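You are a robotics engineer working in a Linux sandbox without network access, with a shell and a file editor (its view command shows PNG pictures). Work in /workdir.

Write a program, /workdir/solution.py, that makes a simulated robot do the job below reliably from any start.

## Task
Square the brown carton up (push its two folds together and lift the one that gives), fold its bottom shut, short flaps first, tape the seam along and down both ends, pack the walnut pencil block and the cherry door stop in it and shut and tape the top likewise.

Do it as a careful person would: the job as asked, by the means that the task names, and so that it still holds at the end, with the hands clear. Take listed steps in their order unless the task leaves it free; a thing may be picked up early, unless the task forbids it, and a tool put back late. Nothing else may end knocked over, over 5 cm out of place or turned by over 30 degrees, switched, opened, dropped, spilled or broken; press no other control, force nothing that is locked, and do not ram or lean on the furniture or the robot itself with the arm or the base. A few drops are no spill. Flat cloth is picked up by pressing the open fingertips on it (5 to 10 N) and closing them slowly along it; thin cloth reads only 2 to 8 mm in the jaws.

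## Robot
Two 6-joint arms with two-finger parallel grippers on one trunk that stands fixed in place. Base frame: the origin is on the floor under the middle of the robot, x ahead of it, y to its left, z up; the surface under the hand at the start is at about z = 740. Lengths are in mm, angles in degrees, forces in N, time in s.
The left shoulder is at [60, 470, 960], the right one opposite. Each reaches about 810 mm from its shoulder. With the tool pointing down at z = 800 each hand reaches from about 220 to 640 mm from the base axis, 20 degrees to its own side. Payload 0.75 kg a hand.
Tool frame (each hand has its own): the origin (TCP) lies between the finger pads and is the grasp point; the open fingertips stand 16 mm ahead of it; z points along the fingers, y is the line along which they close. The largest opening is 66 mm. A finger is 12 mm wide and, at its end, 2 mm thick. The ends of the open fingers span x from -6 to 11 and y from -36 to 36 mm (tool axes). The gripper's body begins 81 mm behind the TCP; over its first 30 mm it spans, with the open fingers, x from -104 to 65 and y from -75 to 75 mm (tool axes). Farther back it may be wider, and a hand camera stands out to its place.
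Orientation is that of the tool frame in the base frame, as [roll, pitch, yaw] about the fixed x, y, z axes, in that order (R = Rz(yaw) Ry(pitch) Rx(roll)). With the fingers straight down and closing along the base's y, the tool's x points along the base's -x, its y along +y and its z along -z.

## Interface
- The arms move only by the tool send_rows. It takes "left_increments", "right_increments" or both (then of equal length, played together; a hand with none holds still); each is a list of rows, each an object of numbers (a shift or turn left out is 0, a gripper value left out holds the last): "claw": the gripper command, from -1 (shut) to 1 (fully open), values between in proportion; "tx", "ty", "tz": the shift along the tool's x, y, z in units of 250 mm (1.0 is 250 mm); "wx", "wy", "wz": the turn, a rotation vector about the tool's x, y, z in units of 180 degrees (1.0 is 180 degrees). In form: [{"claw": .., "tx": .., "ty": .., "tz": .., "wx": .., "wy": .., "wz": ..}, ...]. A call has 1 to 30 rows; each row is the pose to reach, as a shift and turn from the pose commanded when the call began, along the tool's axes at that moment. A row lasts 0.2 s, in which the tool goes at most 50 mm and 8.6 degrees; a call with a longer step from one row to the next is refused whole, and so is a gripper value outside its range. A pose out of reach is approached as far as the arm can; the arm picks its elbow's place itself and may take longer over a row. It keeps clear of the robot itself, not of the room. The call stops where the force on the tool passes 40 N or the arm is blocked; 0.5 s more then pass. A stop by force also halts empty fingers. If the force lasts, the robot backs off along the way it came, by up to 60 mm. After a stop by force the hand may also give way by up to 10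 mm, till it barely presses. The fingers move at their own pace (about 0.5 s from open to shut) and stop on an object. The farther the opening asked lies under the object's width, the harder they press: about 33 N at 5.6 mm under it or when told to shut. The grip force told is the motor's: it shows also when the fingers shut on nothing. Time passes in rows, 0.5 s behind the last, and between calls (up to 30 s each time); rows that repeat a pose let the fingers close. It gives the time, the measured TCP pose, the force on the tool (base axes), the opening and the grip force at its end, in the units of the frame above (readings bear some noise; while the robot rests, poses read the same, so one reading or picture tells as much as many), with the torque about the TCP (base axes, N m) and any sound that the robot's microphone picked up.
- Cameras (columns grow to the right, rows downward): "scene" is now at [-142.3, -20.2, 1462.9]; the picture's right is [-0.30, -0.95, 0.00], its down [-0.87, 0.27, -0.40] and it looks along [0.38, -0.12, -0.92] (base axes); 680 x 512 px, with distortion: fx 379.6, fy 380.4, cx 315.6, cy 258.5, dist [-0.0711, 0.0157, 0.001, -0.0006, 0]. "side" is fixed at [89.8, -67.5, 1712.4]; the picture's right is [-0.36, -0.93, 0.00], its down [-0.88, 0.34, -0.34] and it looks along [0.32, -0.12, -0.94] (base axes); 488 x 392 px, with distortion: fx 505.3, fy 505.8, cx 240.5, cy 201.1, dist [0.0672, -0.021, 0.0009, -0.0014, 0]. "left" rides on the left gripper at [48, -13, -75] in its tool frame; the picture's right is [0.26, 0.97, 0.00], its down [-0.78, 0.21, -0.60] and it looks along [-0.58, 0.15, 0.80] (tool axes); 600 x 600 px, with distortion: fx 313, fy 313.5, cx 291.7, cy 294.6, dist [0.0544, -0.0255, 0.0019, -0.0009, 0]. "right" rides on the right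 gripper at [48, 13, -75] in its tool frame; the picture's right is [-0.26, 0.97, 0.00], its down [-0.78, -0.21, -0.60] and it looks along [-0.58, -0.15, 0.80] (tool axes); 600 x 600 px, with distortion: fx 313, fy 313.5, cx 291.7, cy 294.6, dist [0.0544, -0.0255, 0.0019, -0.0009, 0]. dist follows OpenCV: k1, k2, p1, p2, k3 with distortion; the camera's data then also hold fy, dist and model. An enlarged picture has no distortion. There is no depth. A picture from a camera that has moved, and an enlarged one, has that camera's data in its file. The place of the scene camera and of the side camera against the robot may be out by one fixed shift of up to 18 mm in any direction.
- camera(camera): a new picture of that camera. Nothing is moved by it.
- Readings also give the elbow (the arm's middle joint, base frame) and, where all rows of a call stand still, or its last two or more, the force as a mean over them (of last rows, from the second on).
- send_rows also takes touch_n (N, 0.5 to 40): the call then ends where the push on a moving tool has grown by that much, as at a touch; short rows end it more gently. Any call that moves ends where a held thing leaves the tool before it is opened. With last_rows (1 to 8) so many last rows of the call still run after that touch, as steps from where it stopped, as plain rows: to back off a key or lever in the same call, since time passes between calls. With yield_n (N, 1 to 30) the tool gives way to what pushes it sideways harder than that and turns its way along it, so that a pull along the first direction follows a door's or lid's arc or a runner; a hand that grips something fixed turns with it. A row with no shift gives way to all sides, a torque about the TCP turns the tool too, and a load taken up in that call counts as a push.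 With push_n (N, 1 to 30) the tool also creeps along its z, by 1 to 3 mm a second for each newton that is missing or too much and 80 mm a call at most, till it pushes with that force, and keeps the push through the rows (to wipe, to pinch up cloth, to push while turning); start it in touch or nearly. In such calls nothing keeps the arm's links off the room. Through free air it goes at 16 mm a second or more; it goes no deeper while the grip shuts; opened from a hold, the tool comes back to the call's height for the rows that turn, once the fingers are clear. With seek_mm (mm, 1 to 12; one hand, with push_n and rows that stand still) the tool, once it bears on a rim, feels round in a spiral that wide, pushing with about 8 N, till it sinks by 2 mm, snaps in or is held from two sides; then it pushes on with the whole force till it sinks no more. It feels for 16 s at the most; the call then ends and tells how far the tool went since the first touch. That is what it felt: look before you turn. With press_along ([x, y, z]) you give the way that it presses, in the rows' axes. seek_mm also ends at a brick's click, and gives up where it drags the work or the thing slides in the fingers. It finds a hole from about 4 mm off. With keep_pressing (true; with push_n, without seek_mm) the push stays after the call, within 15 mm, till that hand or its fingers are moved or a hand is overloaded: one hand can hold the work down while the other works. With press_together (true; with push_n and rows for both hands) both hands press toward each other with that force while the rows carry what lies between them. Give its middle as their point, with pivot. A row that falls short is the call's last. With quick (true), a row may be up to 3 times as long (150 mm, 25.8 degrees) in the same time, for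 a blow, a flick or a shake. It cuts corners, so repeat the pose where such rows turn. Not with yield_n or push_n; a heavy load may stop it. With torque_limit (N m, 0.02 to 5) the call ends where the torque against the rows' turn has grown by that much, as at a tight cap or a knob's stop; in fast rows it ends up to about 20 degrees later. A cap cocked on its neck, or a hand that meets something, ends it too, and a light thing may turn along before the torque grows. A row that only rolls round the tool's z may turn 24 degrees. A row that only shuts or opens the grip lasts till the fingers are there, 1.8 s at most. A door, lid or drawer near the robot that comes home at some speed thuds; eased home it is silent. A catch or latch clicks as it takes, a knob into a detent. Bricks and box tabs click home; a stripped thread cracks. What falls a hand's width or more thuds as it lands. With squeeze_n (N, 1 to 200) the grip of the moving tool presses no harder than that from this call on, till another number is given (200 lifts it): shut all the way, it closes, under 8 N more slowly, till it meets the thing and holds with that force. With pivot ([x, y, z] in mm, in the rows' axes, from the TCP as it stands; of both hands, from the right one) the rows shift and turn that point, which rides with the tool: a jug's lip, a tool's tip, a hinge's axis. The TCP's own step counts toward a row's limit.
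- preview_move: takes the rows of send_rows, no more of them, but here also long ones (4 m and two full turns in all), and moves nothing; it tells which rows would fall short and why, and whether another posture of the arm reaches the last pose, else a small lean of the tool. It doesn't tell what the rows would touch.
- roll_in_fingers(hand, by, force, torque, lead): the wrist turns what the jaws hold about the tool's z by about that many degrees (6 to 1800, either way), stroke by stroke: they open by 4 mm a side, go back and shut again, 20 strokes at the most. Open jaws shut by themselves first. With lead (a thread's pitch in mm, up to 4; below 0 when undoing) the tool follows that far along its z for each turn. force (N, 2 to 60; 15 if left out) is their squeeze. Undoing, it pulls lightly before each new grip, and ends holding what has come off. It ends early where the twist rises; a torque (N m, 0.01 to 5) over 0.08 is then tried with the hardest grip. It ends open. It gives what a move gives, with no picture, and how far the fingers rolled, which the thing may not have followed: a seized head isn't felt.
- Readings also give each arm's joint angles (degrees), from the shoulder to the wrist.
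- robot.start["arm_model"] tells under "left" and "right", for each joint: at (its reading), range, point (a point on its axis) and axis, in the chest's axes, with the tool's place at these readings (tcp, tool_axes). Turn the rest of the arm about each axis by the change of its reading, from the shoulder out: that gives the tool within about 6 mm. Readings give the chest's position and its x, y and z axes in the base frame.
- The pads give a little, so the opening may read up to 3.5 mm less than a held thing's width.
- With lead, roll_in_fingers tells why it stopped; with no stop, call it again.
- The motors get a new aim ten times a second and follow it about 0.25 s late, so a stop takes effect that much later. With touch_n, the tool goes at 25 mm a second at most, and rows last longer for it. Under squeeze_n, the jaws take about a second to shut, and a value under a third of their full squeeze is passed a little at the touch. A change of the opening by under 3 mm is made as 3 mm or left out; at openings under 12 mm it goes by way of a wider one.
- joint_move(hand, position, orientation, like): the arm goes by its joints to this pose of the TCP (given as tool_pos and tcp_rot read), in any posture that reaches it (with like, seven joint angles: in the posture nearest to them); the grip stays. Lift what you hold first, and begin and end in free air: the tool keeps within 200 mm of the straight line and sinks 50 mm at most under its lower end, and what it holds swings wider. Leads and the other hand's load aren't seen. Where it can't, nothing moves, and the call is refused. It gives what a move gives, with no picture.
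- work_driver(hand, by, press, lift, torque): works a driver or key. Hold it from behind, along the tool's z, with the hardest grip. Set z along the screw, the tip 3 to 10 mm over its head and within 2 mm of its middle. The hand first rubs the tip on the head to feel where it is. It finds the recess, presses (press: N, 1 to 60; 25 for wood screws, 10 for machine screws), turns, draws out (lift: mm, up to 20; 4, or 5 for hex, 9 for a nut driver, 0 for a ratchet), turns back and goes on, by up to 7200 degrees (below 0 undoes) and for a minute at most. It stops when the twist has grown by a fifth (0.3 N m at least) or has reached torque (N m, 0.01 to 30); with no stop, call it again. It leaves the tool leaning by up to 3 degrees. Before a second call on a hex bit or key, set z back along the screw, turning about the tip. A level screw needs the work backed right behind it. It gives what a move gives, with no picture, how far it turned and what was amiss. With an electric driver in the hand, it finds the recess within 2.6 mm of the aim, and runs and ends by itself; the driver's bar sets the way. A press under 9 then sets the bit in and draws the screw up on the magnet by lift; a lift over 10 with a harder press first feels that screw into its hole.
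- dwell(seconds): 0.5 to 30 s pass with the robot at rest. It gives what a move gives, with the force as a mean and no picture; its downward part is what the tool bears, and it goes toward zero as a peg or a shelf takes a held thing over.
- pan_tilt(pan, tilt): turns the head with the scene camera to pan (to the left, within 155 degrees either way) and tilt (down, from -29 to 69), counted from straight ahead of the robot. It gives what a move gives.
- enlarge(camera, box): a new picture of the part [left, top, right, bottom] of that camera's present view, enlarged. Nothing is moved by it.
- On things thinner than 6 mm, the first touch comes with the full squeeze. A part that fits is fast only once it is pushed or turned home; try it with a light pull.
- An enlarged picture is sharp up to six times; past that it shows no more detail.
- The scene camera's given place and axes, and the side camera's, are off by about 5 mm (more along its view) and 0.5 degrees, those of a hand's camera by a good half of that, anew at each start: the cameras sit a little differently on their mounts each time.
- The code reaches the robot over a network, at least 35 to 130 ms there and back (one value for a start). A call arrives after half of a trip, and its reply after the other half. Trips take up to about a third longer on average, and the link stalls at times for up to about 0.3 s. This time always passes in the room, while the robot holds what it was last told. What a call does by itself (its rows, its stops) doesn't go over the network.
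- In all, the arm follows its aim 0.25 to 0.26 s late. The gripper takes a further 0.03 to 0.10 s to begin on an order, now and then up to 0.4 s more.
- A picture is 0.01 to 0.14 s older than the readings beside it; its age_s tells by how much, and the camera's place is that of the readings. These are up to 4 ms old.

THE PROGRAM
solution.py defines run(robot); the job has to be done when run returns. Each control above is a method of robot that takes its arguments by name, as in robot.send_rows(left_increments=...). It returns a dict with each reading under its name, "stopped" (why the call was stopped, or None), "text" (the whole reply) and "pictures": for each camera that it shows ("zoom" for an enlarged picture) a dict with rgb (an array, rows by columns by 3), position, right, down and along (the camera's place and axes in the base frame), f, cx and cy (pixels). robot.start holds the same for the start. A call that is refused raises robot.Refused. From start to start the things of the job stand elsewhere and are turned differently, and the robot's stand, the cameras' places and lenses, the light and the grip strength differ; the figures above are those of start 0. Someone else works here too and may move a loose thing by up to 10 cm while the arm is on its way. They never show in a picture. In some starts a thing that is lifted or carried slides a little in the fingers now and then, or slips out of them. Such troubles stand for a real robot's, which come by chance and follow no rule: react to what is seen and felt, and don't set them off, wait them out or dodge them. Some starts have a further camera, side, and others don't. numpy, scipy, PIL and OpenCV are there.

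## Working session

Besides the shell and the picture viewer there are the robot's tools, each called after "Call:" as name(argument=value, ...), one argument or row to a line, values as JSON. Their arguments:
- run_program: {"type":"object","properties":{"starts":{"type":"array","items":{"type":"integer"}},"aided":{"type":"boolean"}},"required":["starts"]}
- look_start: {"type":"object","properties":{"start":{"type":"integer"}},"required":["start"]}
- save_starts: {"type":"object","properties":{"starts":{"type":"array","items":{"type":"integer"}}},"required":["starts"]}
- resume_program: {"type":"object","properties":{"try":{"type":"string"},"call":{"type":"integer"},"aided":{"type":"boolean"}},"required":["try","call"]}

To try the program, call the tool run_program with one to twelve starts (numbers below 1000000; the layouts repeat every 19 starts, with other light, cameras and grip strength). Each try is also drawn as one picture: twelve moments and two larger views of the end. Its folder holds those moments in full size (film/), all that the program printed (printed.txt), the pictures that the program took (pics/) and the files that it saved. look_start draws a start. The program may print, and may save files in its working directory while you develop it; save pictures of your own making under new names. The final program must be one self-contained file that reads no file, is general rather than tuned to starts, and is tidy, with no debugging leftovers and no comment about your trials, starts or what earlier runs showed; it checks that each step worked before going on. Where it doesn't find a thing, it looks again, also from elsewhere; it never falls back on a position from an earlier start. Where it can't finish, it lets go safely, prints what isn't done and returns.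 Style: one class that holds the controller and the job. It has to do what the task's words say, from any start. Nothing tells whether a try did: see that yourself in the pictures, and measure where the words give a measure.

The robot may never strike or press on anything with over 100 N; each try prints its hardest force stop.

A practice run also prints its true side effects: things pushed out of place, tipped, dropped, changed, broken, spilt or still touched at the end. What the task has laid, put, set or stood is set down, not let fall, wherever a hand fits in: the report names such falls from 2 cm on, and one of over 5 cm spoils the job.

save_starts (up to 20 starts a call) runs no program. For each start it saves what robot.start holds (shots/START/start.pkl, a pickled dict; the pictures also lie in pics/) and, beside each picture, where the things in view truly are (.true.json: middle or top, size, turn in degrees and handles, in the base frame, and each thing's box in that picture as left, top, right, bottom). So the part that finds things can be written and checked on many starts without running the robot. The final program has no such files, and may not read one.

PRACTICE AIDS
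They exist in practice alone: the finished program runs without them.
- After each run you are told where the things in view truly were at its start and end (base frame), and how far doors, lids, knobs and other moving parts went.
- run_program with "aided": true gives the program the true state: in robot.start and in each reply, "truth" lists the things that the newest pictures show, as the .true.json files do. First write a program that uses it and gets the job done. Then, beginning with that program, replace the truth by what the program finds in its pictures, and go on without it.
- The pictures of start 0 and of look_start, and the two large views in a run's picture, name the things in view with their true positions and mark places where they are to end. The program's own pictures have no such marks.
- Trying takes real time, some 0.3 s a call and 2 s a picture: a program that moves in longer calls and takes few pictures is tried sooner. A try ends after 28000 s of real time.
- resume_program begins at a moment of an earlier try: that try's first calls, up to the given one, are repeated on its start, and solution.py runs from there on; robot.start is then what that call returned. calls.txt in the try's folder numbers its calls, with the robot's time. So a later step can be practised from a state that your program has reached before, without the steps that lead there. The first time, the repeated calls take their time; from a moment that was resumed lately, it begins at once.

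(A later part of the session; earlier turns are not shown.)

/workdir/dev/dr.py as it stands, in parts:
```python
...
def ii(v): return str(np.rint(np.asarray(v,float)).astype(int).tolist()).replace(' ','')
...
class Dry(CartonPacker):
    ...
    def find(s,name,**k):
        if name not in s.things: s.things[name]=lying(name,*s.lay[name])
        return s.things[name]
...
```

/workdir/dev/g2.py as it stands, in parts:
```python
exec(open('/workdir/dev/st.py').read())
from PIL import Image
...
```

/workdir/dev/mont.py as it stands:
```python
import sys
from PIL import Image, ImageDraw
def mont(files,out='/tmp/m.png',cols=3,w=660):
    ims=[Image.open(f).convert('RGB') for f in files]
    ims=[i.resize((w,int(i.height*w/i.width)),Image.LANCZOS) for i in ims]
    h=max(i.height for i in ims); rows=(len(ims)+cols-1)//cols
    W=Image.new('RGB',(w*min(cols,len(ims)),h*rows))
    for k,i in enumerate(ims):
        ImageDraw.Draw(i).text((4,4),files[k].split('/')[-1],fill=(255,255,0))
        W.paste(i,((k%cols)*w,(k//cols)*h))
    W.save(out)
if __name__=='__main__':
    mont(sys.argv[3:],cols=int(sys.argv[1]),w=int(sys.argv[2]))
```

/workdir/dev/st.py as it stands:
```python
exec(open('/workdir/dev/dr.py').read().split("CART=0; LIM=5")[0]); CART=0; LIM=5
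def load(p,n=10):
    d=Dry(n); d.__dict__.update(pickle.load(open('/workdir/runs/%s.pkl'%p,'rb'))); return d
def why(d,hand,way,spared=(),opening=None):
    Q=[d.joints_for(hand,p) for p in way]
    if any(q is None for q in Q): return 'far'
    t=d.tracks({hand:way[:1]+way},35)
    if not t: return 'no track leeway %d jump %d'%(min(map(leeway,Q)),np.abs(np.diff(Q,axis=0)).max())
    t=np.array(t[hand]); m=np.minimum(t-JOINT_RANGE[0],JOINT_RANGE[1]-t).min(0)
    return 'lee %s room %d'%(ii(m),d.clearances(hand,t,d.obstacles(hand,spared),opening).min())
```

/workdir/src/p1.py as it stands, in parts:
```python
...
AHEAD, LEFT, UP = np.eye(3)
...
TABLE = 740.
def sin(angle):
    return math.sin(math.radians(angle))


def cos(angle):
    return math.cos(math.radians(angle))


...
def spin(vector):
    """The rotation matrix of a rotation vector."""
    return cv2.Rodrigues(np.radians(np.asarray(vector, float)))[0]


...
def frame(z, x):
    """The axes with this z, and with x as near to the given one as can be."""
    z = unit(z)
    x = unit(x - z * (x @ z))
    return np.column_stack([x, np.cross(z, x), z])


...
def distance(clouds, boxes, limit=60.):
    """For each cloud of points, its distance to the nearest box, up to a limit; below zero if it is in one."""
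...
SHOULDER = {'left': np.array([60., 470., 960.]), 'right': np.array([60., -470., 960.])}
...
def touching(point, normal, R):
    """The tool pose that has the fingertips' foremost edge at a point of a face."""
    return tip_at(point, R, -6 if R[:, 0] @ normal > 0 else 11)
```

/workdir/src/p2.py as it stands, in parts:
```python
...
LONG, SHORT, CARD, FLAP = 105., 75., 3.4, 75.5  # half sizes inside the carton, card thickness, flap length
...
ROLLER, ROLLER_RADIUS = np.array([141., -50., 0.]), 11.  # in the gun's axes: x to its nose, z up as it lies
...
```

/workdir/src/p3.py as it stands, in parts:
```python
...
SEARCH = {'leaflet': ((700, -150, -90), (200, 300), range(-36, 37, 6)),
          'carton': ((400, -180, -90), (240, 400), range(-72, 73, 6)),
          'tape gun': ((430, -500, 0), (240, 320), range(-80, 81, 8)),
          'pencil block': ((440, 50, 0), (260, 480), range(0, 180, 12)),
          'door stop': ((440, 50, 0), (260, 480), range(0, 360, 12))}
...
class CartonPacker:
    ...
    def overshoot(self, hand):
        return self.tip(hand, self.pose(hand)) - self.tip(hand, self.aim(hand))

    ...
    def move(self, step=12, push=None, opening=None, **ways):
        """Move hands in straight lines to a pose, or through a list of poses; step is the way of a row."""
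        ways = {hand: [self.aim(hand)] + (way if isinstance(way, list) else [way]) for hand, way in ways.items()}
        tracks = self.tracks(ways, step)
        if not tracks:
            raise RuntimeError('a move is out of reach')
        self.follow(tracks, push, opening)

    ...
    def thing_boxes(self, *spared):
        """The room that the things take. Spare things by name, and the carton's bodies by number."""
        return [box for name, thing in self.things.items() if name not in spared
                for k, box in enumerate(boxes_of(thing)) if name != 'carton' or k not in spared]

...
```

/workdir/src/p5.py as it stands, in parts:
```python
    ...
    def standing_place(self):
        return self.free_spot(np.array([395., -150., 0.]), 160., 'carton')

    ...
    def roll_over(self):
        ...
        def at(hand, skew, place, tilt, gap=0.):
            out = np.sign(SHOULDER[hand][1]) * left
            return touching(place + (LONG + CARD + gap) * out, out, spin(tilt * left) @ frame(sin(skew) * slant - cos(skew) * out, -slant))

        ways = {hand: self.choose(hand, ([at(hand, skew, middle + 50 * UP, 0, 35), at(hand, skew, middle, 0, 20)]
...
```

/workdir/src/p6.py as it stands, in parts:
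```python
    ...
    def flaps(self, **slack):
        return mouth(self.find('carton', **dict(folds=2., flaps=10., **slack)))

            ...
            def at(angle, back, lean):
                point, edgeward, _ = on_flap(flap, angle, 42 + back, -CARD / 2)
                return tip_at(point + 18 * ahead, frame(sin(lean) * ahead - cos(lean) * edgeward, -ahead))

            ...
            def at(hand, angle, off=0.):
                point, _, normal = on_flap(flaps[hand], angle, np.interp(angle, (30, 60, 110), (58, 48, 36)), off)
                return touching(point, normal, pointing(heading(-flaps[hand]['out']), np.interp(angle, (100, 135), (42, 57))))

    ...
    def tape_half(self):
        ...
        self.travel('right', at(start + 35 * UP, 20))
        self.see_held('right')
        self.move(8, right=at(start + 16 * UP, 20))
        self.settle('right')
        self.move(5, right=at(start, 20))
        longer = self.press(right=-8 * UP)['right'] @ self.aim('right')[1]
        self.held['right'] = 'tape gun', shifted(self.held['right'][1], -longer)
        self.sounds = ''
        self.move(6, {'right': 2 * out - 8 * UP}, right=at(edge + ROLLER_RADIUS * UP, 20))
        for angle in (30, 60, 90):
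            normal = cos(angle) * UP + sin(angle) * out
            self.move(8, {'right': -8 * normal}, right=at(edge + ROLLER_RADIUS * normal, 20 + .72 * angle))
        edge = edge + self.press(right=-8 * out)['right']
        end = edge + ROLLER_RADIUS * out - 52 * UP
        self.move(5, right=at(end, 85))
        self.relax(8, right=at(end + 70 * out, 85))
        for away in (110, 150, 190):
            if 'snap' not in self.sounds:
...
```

Call:
resume_program(
  try="069_start10",
  call=355,
  aided=true,
)

```text
start 10: the program ran to its end; ended at 907 s after 137 calls; force stops 0; side effects: none; picture: runs/070_start10/film.png
truly, at the start (base frame, mm): brown carton middle [396.0, -148.0, 742.0], turned -96.0 degrees; walnut pencil block middle [483.0, 112.0, 759.0], turned 60.0 degrees; brown carton inside top [351.0, -143.0, 818.0], turned -96.0 degrees; cherry door stop middle [347.0, 109.0, 757.0], turned 14.0 degrees; brown carton back wall middle [381.0, -297.0, 751.0], turned to 178.0 degrees (shut 90.0, open 0.0); brown carton left wall middle [399.0, -118.0, 748.0], turned to 2.0 degrees (shut 90.0, open 0.0); brown carton left bottom flap middle [314.0, -109.0, 748.0], turned to 0.0 degrees (shut 90.0, open 0.0); brown carton back bottom flap middle [293.0, -288.0, 751.0], turned to 0.0 degrees (shut 90.0, open 0.0); brown carton front bottom flap middle [307.0, -139.0, 742.0], turned to 0.0 degrees (shut 90.0, open 0.0); brown carton back top flap middle [469.0, -306.0, 751.0], turned to 0.0 degrees (shut 90.0, open 0.0); brown carton left top flap middle [483.0, -126.0, 748.0], turned to 0.0 degrees (shut 90.0, open 0.0); brown carton front top flap middle [484.0, -156.0, 742.0], turned to 0.0 degrees (shut 90.0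, open 0.0); carton leaflet middle [714.0, -190.0, 873.0], turned -99.0 degrees; red tape gun middle [428.0, -499.0, 769.0], turned -1.0 degrees; blue buffing cloth middle [601.0, 355.0, 758.0], its own corners [[492.0, 326.0, 741.0], [600.0, 352.0, 741.0], [721.0, 422.0, 741.0], [624.0, 291.0, 741.0]], 26% lying open
truly, at the end (base frame, mm): brown carton middle [468.0, -140.0, 866.0], turned 96.0 degrees; walnut pencil block middle [483.0, 112.0, 759.0], turned 60.0 degrees; brown carton inside top [391.0, -148.0, 911.0], turned 96.0 degrees; cherry door stop middle [347.0, 109.0, 757.0], turned 14.0 degrees; red tape gun middle [434.0, -492.0, 769.0], turned 1.0 degrees; blue buffing cloth middle [601.0, 355.0, 758.0], its own corners [[492.0, 326.0, 741.0], [600.0, 352.0, 741.0], [721.0, 422.0, 741.0], [624.0, 291.0, 741.0]], 26% lying open; brown carton left wall middle [402.0, -252.0, 866.0], turned to 88.7 degrees (shut 90.0, open 0.0); brown carton left bottom flap middle [399.0, -214.0, 913.0], turned to 90.0 degrees (shut 90.0, open 0.0); brown carton right wall middle [380.0, -40.0, 866.0], turned to 88.7 degrees (shut 90.0, open 0.0); brown carton left top flap middle [402.0, -252.0, 782.0], turned to 0.0 degrees (shut 90.0, open 0.0); brown carton right bottom flap middle [383.0, -78.0, 913.0], turned to 90.0 degrees (shut 90.0, open 0.0); brown carton right top flap middle [380.0, -40.0, 782.0], turned to -0.0 degrees (shut 90.0, open 0.0)
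truly, parts that move: brown carton back wall turns from 90 (shut) to 0 (open) degrees: 178 at the start, 90.4 to 178 on the way, 91.3 at the end; brown carton left wall turns from 90 (shut) to 0 (open) degrees: 2 at the start, 2 to 89.6 on the way, 88.7 at the end; brown carton left bottom flap turns from 90 (shut) to 0 (open) degrees: 0 at the start, 0 to 90.1 on the way, 90 at the end; brown carton back bottom flap turns from 90 (shut) to 0 (open) degrees: 0 at the start, 0 to 90.3 on the way, 90.3 at the end; brown carton front bottom flap turns from 90 (shut) to 0 (open) degrees: 0 at the start, 0 to 90.3 on the way, 90.3 at the end; brown carton back top flap turns from 90 (shut) to 0 (open) degrees: 0 at the start, 0 to 7 on the way, 1.1 at the end; brown carton left top flap turns from 90 (shut) to 0 (open) degrees: 0 at the start, 0 to 0 on the way, 0 at the end; brown carton front top flap turns from 90 (shut) to 0 (open) degrees: 0 at the start, 0 to 1.6 on the way, 0.9 at the end
0,0]
    440 swivel:29 L[301,-94,872] o[4,1,2] F[-6,6,1] w0 R[491,-207,869] o[-1,-2,-1] F[0,-5,1] w0 [89,90,90,90,90,1,1,0,0]
    442 swivel:31 L[296,-96,872] o[0,0,2] F[-2,3,1] w0 R[491,-204,868] o[-1,0,-2] F[-1,-1,0] w0 [89,90,90,90,90,1,1,0,0]
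    444 swivel:31 L[269,-80,940] o[-2,1,-2] F[0,0,-2] w0 R[518,-219,941] o[0,0,-1] F[1,0,-2] w0 [89,90,90,90,90,1,1,0,0]
  445 see carton 0.76 at [383,-167,866] yaw -31 bends [88,90,88,90,90,2,1,0,0] true [89,90,90,90,90,1,1,0,0] err [8,0,1] [9,0,0]
  455 see carton 0.75 at [382,-166,867] yaw -31 bends [88,90,88,90,90,1,1,0,0] true [89,90,90,90,90,1,1,0,0] err [7,1,0] [8,1,1]
    457 swivel:26 L[424,-96,871] o[0,0,1] F[-4,4,1] w0 R[340,-236,871] o[1,1,1] F[-2,-2,1] w0 [89,90,90,90,90,1,1,0,0]
    459 swivel:27 L[425,-97,871] o[0,-1,1] F[0,9,1] w0 R[341,-234,872] o[2,2,2] F[-6,-5,1] w0 [89,90,90,90,90,1,1,0,0]
    461 swivel:29 L[370,-77,872] o[3,1,2] F[3,-1,-2] w0 R[406,-234,871] o[-3,4,2] F[-2,-5,0] w0 [89,90,90,90,90,1,1,0,0]
    463 swivel:29 L[329,-104,871] o[6,5,1] F[-4,8,1] w0 R[464,-193,869] o[-1,-2,0] F[0,-4,2] w0 [89,90,90,90,90,1,1,0,0]
    465 swivel:31 L[323,-107,870] o[0,3,0] F[-1,3,2] w0 R[466,-191,870] o[1,0,0] F[0,0,0] w0 [89,90,90,90,90,1,1,0,0]
    467 swivel:31 L[295,-93,939] o[-1,3,-3] F[2,0,-2] w0 R[493,-207,941] o[1,-2,-1] F[1,1,-2] w0 [89,90,90,90,90,1,1,0,0]
  468 see carton 0.79 at [396,-145,866] yaw 53 bends [88,90,88,90,90,2,1,0,0] true [89,90,90,90,90,1,1,0,0] err [9,0,0] [8,1,0]
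  477 see carton 0.81 at [396,-145,866] yaw 52 bends [89,90,88,90,90,2,1,0,0] true [89,90,90,90,90,1,1,0,0] err [9,0,0] [9,1,0]
    479 swivel:26 L[460,-53,870] o[-2,1,0] F[-4,4,1] w0 R[330,-235,870] o[1,1,1] F[-2,-2,1] w0 [89,90,90,90,90,1,1,0,0]
    481 swivel:27 L[461,-55,870] o[-1,0,0] F[-1,8,0] w0 R[331,-234,871] o[3,1,2] F[-6,-6,1] w0 [89,90,90,90,90,1,1,0,0]
    483 swivel:29 L[420,-38,871] o[-3,1,1] F[6,0,-1] w0 R[367,-252,872] o[0,4,3] F[-3,-5,-1] w0 [89,90,90,90,90,1,1,0,0]
    485 swivel:29 L[378,-37,871] o[-2,1,1] F[3,0,-2] w0 R[405,-256,871] o[-3,5,2] F[-2,-5,0] w0 [89,90,90,90,90,1,1,0,0]
    487 swivel:31 L[377,-35,869] o[-2,3,-1] F[2,-3,-1] w0 R[408,-262,870] o[-1,0,0] F[-2,0,0] w0 [89,90,90,90,90,1,1,0,0]
    489 swivel:31 L[373,-5,940] o[-3,3,-2] F[0,0,-3] w0 R[412,-292,940] o[-1,-1,-2] F[0,0,-2] w0 [89,90,90,90,90,1,1,0,0]
  490 see carton 0.78 at [400,-146,866] yaw 96 bends [89,90,88,90,90,2,1,0,0] true [89,90,90,90,90,1,1,0,0] err [9,0,0] [8,0,0]
== 9_0 shut_long_flaps call 492 t 907 cpu 9
```

```bash
cd /workdir; head -48 runs/070_start10/printed.txt | cut -c1-150 | sed 's/ \[89,90,90,90,90.*//' ; cd runs/070_start10; ls v*s.jpg | tr '\n' ' '; python3 ../../dev/mont.py 2 680 $(ls v04*s.jpg | head -1) v0490s.jpg
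```

```text
== 7_3 take_gun call 355 t 683 cpu 0
  356 see tape gun 0.65 at [440,-498,768] yaw 0
  362 see tape gun 0.67 at [440,-497,768] yaw 0 err [12,2,-1] 0 tilt 0/0
  366 held 0.48 at [408,-503,959] yaw -3 err [20,-1,4] 1 tilt 72/78 in tool [-37,17,91] [0,-108,0] pivot 71
  368 held 0.52 at [407,-500,952] yaw 1 err [14,0,-1] 3 tilt 76/77 in tool [-5,18,103] [0,-87,1] pivot 93
== 7_4 tape_half call 368 t 704 cpu 1
  369 see carton 0.82 at [398,-149,867] yaw -93 bends [88,90,87,90,90,2,1,0,0] true
  376 held 0.64 at [397,-142,1114] yaw 85 err [9,2,-1] 0 tilt 90/90 in tool [-4,16,103] [1,-86,1] pivot 93
    378 tape_half:15 R[398,-142,945] o[0,-2,-1] F[5,3,0] w21
    381 tape_half:17 R[398,-141,930] o[-1,-1,-1] F[4,4,1] w21
    382 heard: rip
    383 tape_half:18 R[398,-142,930] o[-1,-2,0] F[4,3,5] w21
    384 heard: rip, rip, rip
    385 tape_half:21 R[383,-274,918] o[-4,-18,-12] F[4,1,-2] w21
    387 tape_half:24 R[379,-265,919] o[-8,-3,-9] F[4,0,-3] w21
    389 tape_half:24 R[379,-259,922] o[-7,7,-2] F[0,-1,-3] w22
    391 tape_half:24 R[383,-261,919] o[-3,6,0] F[-1,-1,-4] w22
    393 tape_half:25 R[384,-262,919] o[-2,6,0] F[-2,-1,-4] w22
    394 heard: rip
    395 tape_half:25 R[387,-259,921] o[0,3,2] F[1,-6,-6] w22
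    397 tape_half:25 R[388,-257,921] o[1,1,1] F[2,-8,-5] w22
    398 heard: rip
    399 tape_half:27 R[387,-257,868] o[1,1,0] F[-2,-7,-1] w22
    401 tape_half:28 R[390,-261,865] o[4,-2,-2] F[-2,-2,-3] w22
    403 tape_half:28 R[383,-328,866] o[4,0,-1] F[-1,2,-2] w22
    404 heard: snap
    405 tape_half:31 R[379,-369,863] o[3,-1,-4] F[-1,3,-3] w22
    407 tape_half:35 L[404,-70,925] o[0,2,0] F[-3,2,2] w65
    409 tape_half:35 L[405,-72,998] o[0,0,2] F[1,0,-2] w65
== 7_5 put_gun_back call 411 t 761 cpu 4
  412 held 0.32 at [365,-503,920] yaw 84 err [13,0,3] 1 tilt 89/89 in tool [-5,11,105] [2,-86,-2] pivot 93
    418 put_gun_back:9 R[614,-549,781] o[9,-1,13] F[-2,0,5] w21
    420 put_gun_back:12 R[358,-511,752] o[10,2,4] F[-2,1,1] w21
    422 put_gun_back:13 R[358,-511,752] o[10,2,4] F[-1,0,1] w55
    424 put_gun_back:14 R[357,-510,841] o[8,2,4] F[0,-1,-3] w55
== 8_0 face_untaped_end call 425 t 790 cpu 5
  426 see carton 0.67 at [393,-149,866] yaw -93 bends [88,90,88,90,90,2,1,0,0] true
  427 see carton 0.68 at [393,-149,866] yaw -93 bends [88,90,88,90,90,2,1,0,0] true [89,?,?,90,90,?,?,0,0] err [7,0,1] [8,0,0]
  432 see carton 0.68 at [393,-149,866] yaw -93 bends [88,90,88,90,90,2,1,0,0] true
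    434 swivel:26 L[400,-36,872] o[0,1,2] F[-3,3,0] w0 R[383,-260,871] o[0,1,1] F[-2,-2,1] w0
    436 swivel:27 L[399,-37,872] o[-1,-1,2] F[-2,8,1] w0 R[385,-258,872] o[1,2,2] F[-3,-6,0] w0
    438 swivel:29 L[343,-51,873] o[3,0,3] F[0,1,-1] w0 R[444,-247,870] o[-2,1,0] F[0,-5,1] w0
    440 swivel:29 L[301,-94,872] o[4,1,2] F[-6,6,1] w0 R[491,-207,869] o[-1,-2,-1] F[0,-5,1] w0
    442 swivel:31 L[296,-96,872] o[0,0,2] F[-2,3,1] w0 R[491,-204,868] o[-1,0,-2] F[-1,-1,0] w0
    444 swivel:31 L[269,-80,940] o[-2,1,-2] F[0,0,-2] w0 R[518,-219,941] o[0,0,-1] F[1,0,-2] w0
  445 see carton 0.76 at [383,-167,866] yaw -31 bends [88,90,88,90,90,2,1,0,0] true
  455 see carton 0.75 at [382,-166,867] yaw -31 bends [88,90,88,90,90,1,1,0,0] true
    457 swivel:26 L[424,-96,871] o[0,0,1] F[-4,4,1] w0 R[340,-236,871] o[1,1,1] F[-2,-2,1] w0
v0356s.jpg v0362s.jpg v0369s.jpg v0376s.jpg v0426s.jpg v0427s.jpg v0432s.jpg v0445s.jpg v0455s.jpg v0468s.jpg v0477s.jpg v0490s.jpg 
```

View /tmp/m.png

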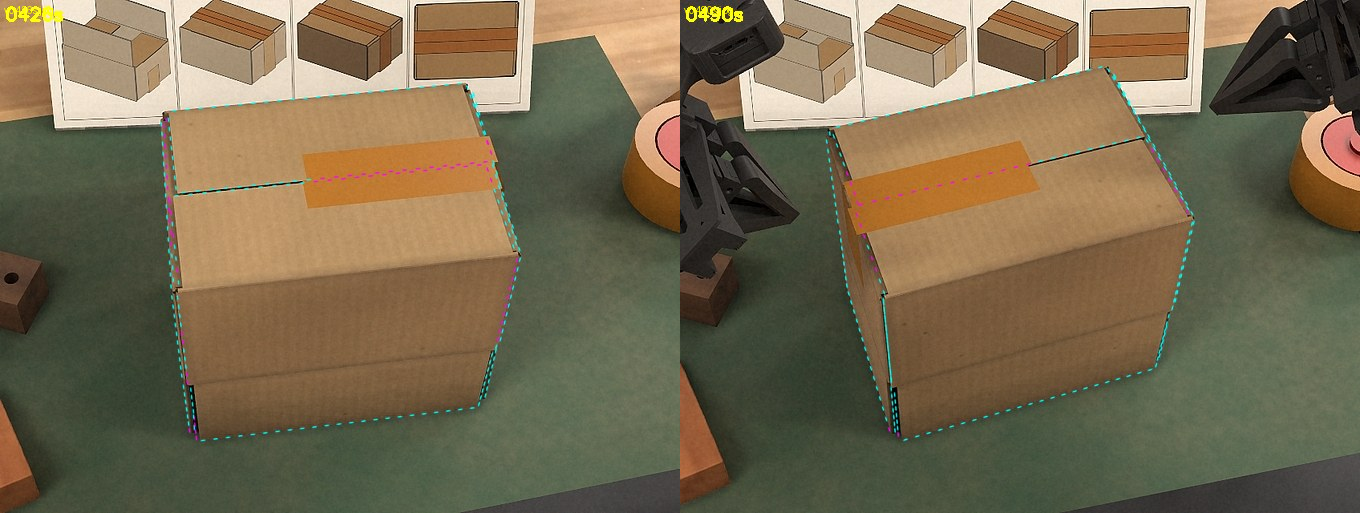

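```bash
cd /workdir; python3 - <<'E'
p=open('src/p6.py').read()
p=p.replace("""        self.move(6, {'right': 2 * out - 8 * UP}, right=at(edge + ROLLER_RADIUS * UP, 20))
""","""        self.move(6, {'right': -9 * UP}, right=at(edge + ROLLER_RADIUS * UP - 22 * out, 20))
        self.move(4, right=at(edge + ROLLER_RADIUS * UP - (2 + np.clip(out @ self.overshoot('right'), -10, 15)) * out, 20))
""")
open('src/p6.py','w').write(p)
E
cat > dev/h1.py <<'E'
exec(open('/workdir/dev/st.py').read())
for n in range(19):
    d=Dry(n)
    for k in SEARCH: d.find(k)
    pl=d.standing_place()
    print(n,ii(pl[:2]),'room',int(distance([[pl+(TABLE+15)*UP,pl+(TABLE+35)*UP]],d.thing_boxes('carton'),300.)[0]),{k[:4]:ii(v) for k,v in d.lay.items()})
E
python3 dev/h1.py
```

```text
0 [395,-150] room 170 {'cart': '[345,-280,-90]', 'penc': '[436,89,95]', 'door': '[293,77,-125]', 'tape': '[365,-630,0]', 'leaf': '[645,-280,-90]'}
1 [395,-170] room 164 {'cart': '[377,-370,-54]', 'penc': '[551,74,132]', 'door': '[350,52,126]', 'tape': '[491,-648,-12]', 'leaf': '[737,-290,-90]'}
2 [395,-150] room 194 {'cart': '[369,-103,-67]', 'penc': '[475,256,136]', 'door': '[298,239,174]', 'tape': '[395,-408,-20]', 'leaf': '[691,-48,-81]'}
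3 [395,-150] room 200 {'cart': '[434,-149,-112]', 'penc': '[444,143,-122]', 'door': '[318,141,-94]', 'tape': '[437,-577,21]', 'leaf': '[695,-117,-105]'}
4 [385,-160] room 161 {'cart': '[391,-243,-88]', 'penc': '[467,45,-92]', 'door': '[304,158,-165]', 'tape': '[415,-580,0]', 'leaf': '[673,-231,-90]'}
5 [395,-150] room 224 {'cart': '[340,-39,-66]', 'penc': '[469,221,-94]', 'door': '[339,231,16]', 'tape': '[432,-519,7]', 'leaf': '[702,-95,-93]'}
6 [395,-160] room 160 {'cart': '[383,-276,-82]', 'penc': '[554,-10,-149]', 'door': '[387,123,87]', 'tape': '[436,-621,5]', 'leaf': '[745,-267,-93]'}
7 [395,-150] room 199 {'cart': '[461,-126,-114]', 'penc': '[488,200,41]', 'door': '[315,141,-133]', 'tape': '[420,-485,8]', 'leaf': '[684,-134,-102]'}
8 [395,-150] room 243 {'cart': '[433,-178,-96]', 'penc': '[540,187,-60]', 'door': '[377,154,-57]', 'tape': '[471,-513,-3]', 'leaf': '[737,-291,-84]'}
9 [395,-150] room 264 {'cart': '[478,-9,-113]', 'penc': '[533,277,61]', 'door': '[430,298,-73]', 'tape': '[552,-438,20]', 'leaf': '[804,-79,-88]'}
10 [395,-150] room 218 {'cart': '[396,-148,-96]', 'penc': '[483,112,60]', 'door': '[347,109,14]', 'tape': '[428,-499,-1]', 'leaf': '[708,-186,-99]'}
11 [395,-150] room 270 {'cart': '[343,-165,-82]', 'penc': '[503,279,158]', 'door': '[378,283,-92]', 'tape': '[479,-474,1]', 'leaf': '[731,-18,-82]'}
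12 [395,-150] room 212 {'cart': '[418,-196,-77]', 'penc': '[548,84,-54]', 'door': '[403,97,-24]', 'tape': '[493,-542,20]', 'leaf': '[742,-208,-86]'}
13 [395,-150] room 211 {'cart': '[426,-46,-87]', 'penc': '[554,272,1]', 'door': '[388,235,-28]', 'tape': '[457,-419,-5]', 'leaf': '[732,-39,-98]'}
14 [375,-150] room 166 {'cart': '[345,-130,-90]', 'penc': '[415,200,-90]', 'door': '[293,263,162]', 'tape': '[365,-480,0]', 'leaf': '[621,-123,-90]'}
15 [395,-150] room 227 {'cart': '[445,-130,-90]', 'penc': '[553,168,-99]', 'door': '[381,168,78]', 'tape': '[465,-480,0]', 'leaf': '[702,-113,-91]'}
16 [395,-150] room 161 {'cart': '[504,-338,-92]', 'penc': '[579,45,11]', 'door': '[408,71,-91]', 'tape': '[474,-683,-3]', 'leaf': '[768,-303,-94]'}
17 [395,-150] room 259 {'cart': '[473,-161,-96]', 'penc': '[560,239,33]', 'door': '[387,183,-175]', 'tape': '[446,-501,-15]', 'leaf': '[735,-166,-87]'}
18 [395,-150] room 181 {'cart': '[405,-165,-94]', 'penc': '[480,151,-35]', 'door': '[310,54,175]', 'tape': '[415,-580,0]', 'leaf': '[675,-226,-91]'}
```

```bash
cd /workdir; python3 - <<'E'
p=open('src/p5.py').read()
p=p.replace("""            out = np.sign(SHOULDER[hand][1]) * left
            return touching(place + (LONG + CARD + gap) * out, out, spin(tilt * left) @ frame(sin(skew) * slant - cos(skew) * out, -slant))
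""","""            out, turn = np.sign(SHOULDER[hand][1]) * left, spin(tilt * left)
            point = place + (LONG + CARD + gap) * out + 30 * turn @ flaps['near']['out']
            return touching(point, out, turn @ frame(sin(skew) * slant - cos(skew) * out, -slant))
""")
open('src/p5.py','w').write(p)
E
time python3 dev/dr.py '[0,6,12,15,1,4,16,14]' 2>&1 | cut -c1-200
```

```text
0 12s rows 5554 [395,-265] [395,-150] [395,-150] [395,-150]
6 12s rows 5765 [370,-310] [395,-160] [395,-160] [395,-160]
12 13s rows 5590 [370,-250] [395,-150] [395,-150] [395,-150]
15 16s rows 5649 [395,-175] [395,-150] [395,-150] [395,-150]
1 18s rows 5770 [395,-295] [395,-170] [395,-170] [395,-170]
4 15s rows 5649 [370,-280] [385,-160] [385,-160] [385,-160]
16 15s rows 5541 [370,-265] [395,-150] [395,-150] [395,-150]
14 13s rows 4552 [370,-145] [375,-150] [375,-150] [375,-150] FAIL the carton cannot be turned here ['face_untaped_end:1572', 'swivel:1273']
tape_half:17 r arm 8 [(6, 0), (6, 1), (6, 4), (6, 6)]
tape_half:18 r arm 8 [(6, 0), (6, 1), (6, 4), (6, 6)]
tape_half:21 r arm 8 [(9, 0), (9, 1), (9, 4), (9, 6)]
swivel:24 l joint 5 [(4, 0), (4, 1), (4, 12), (4, 15)]
swivel:29 l joint 6 [(3, 0), (3, 4), (3, 12), (3, 15)]
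swivel:29 l pitch 6 [(3, 0), (3, 4), (3, 12), (3, 15)]
swivel:31 l things 6 [(7, 0), (7, 1), (7, 6), (7, 12)]
swivel:26 r joint 7 [(1, 4), (3, 0), (3, 12), (3, 15)]
swivel:27 r joint 7 [(1, 4), (4, 0), (4, 6), (4, 12)]
put_gun_back:8 r joint 6 [(0, 1), (1, 16), (3, 6), (3, 14)]
drag:20 l joint 1 [(3, 4)]
drag:21 l joint 1 [(3, 4)]
drag:22 l joint 1 [(4, 4)]
drag:22 l pitch 1 [(5, 4)]
drag:24 l joint 1 [(5, 4)]
drag:24 l pitch 1 [(5, 4)]
swivel:29 r joint 1 [(4, 4)]
real	1m55.439s
user	1m55.056s
sys	0m0.530s
```

```bash
cd /workdir; grep -l -i "pencil" dev/e*.py dev/f*.py dev/c*.py dev/r*.py dev/b*.py | tr '\n' ' '; grep -l -i "pencil" runs/0[1-5]*/solution.py | tr '\n' ' ' | cut -c1-400; f=$(grep -l -i "pencil" dev/e*.py | sort -V | tail -1); echo; echo $f; cut -c1-200 $f | head -50
```

```text
dev/b2.py dev/b3.py dev/b4.py 
```

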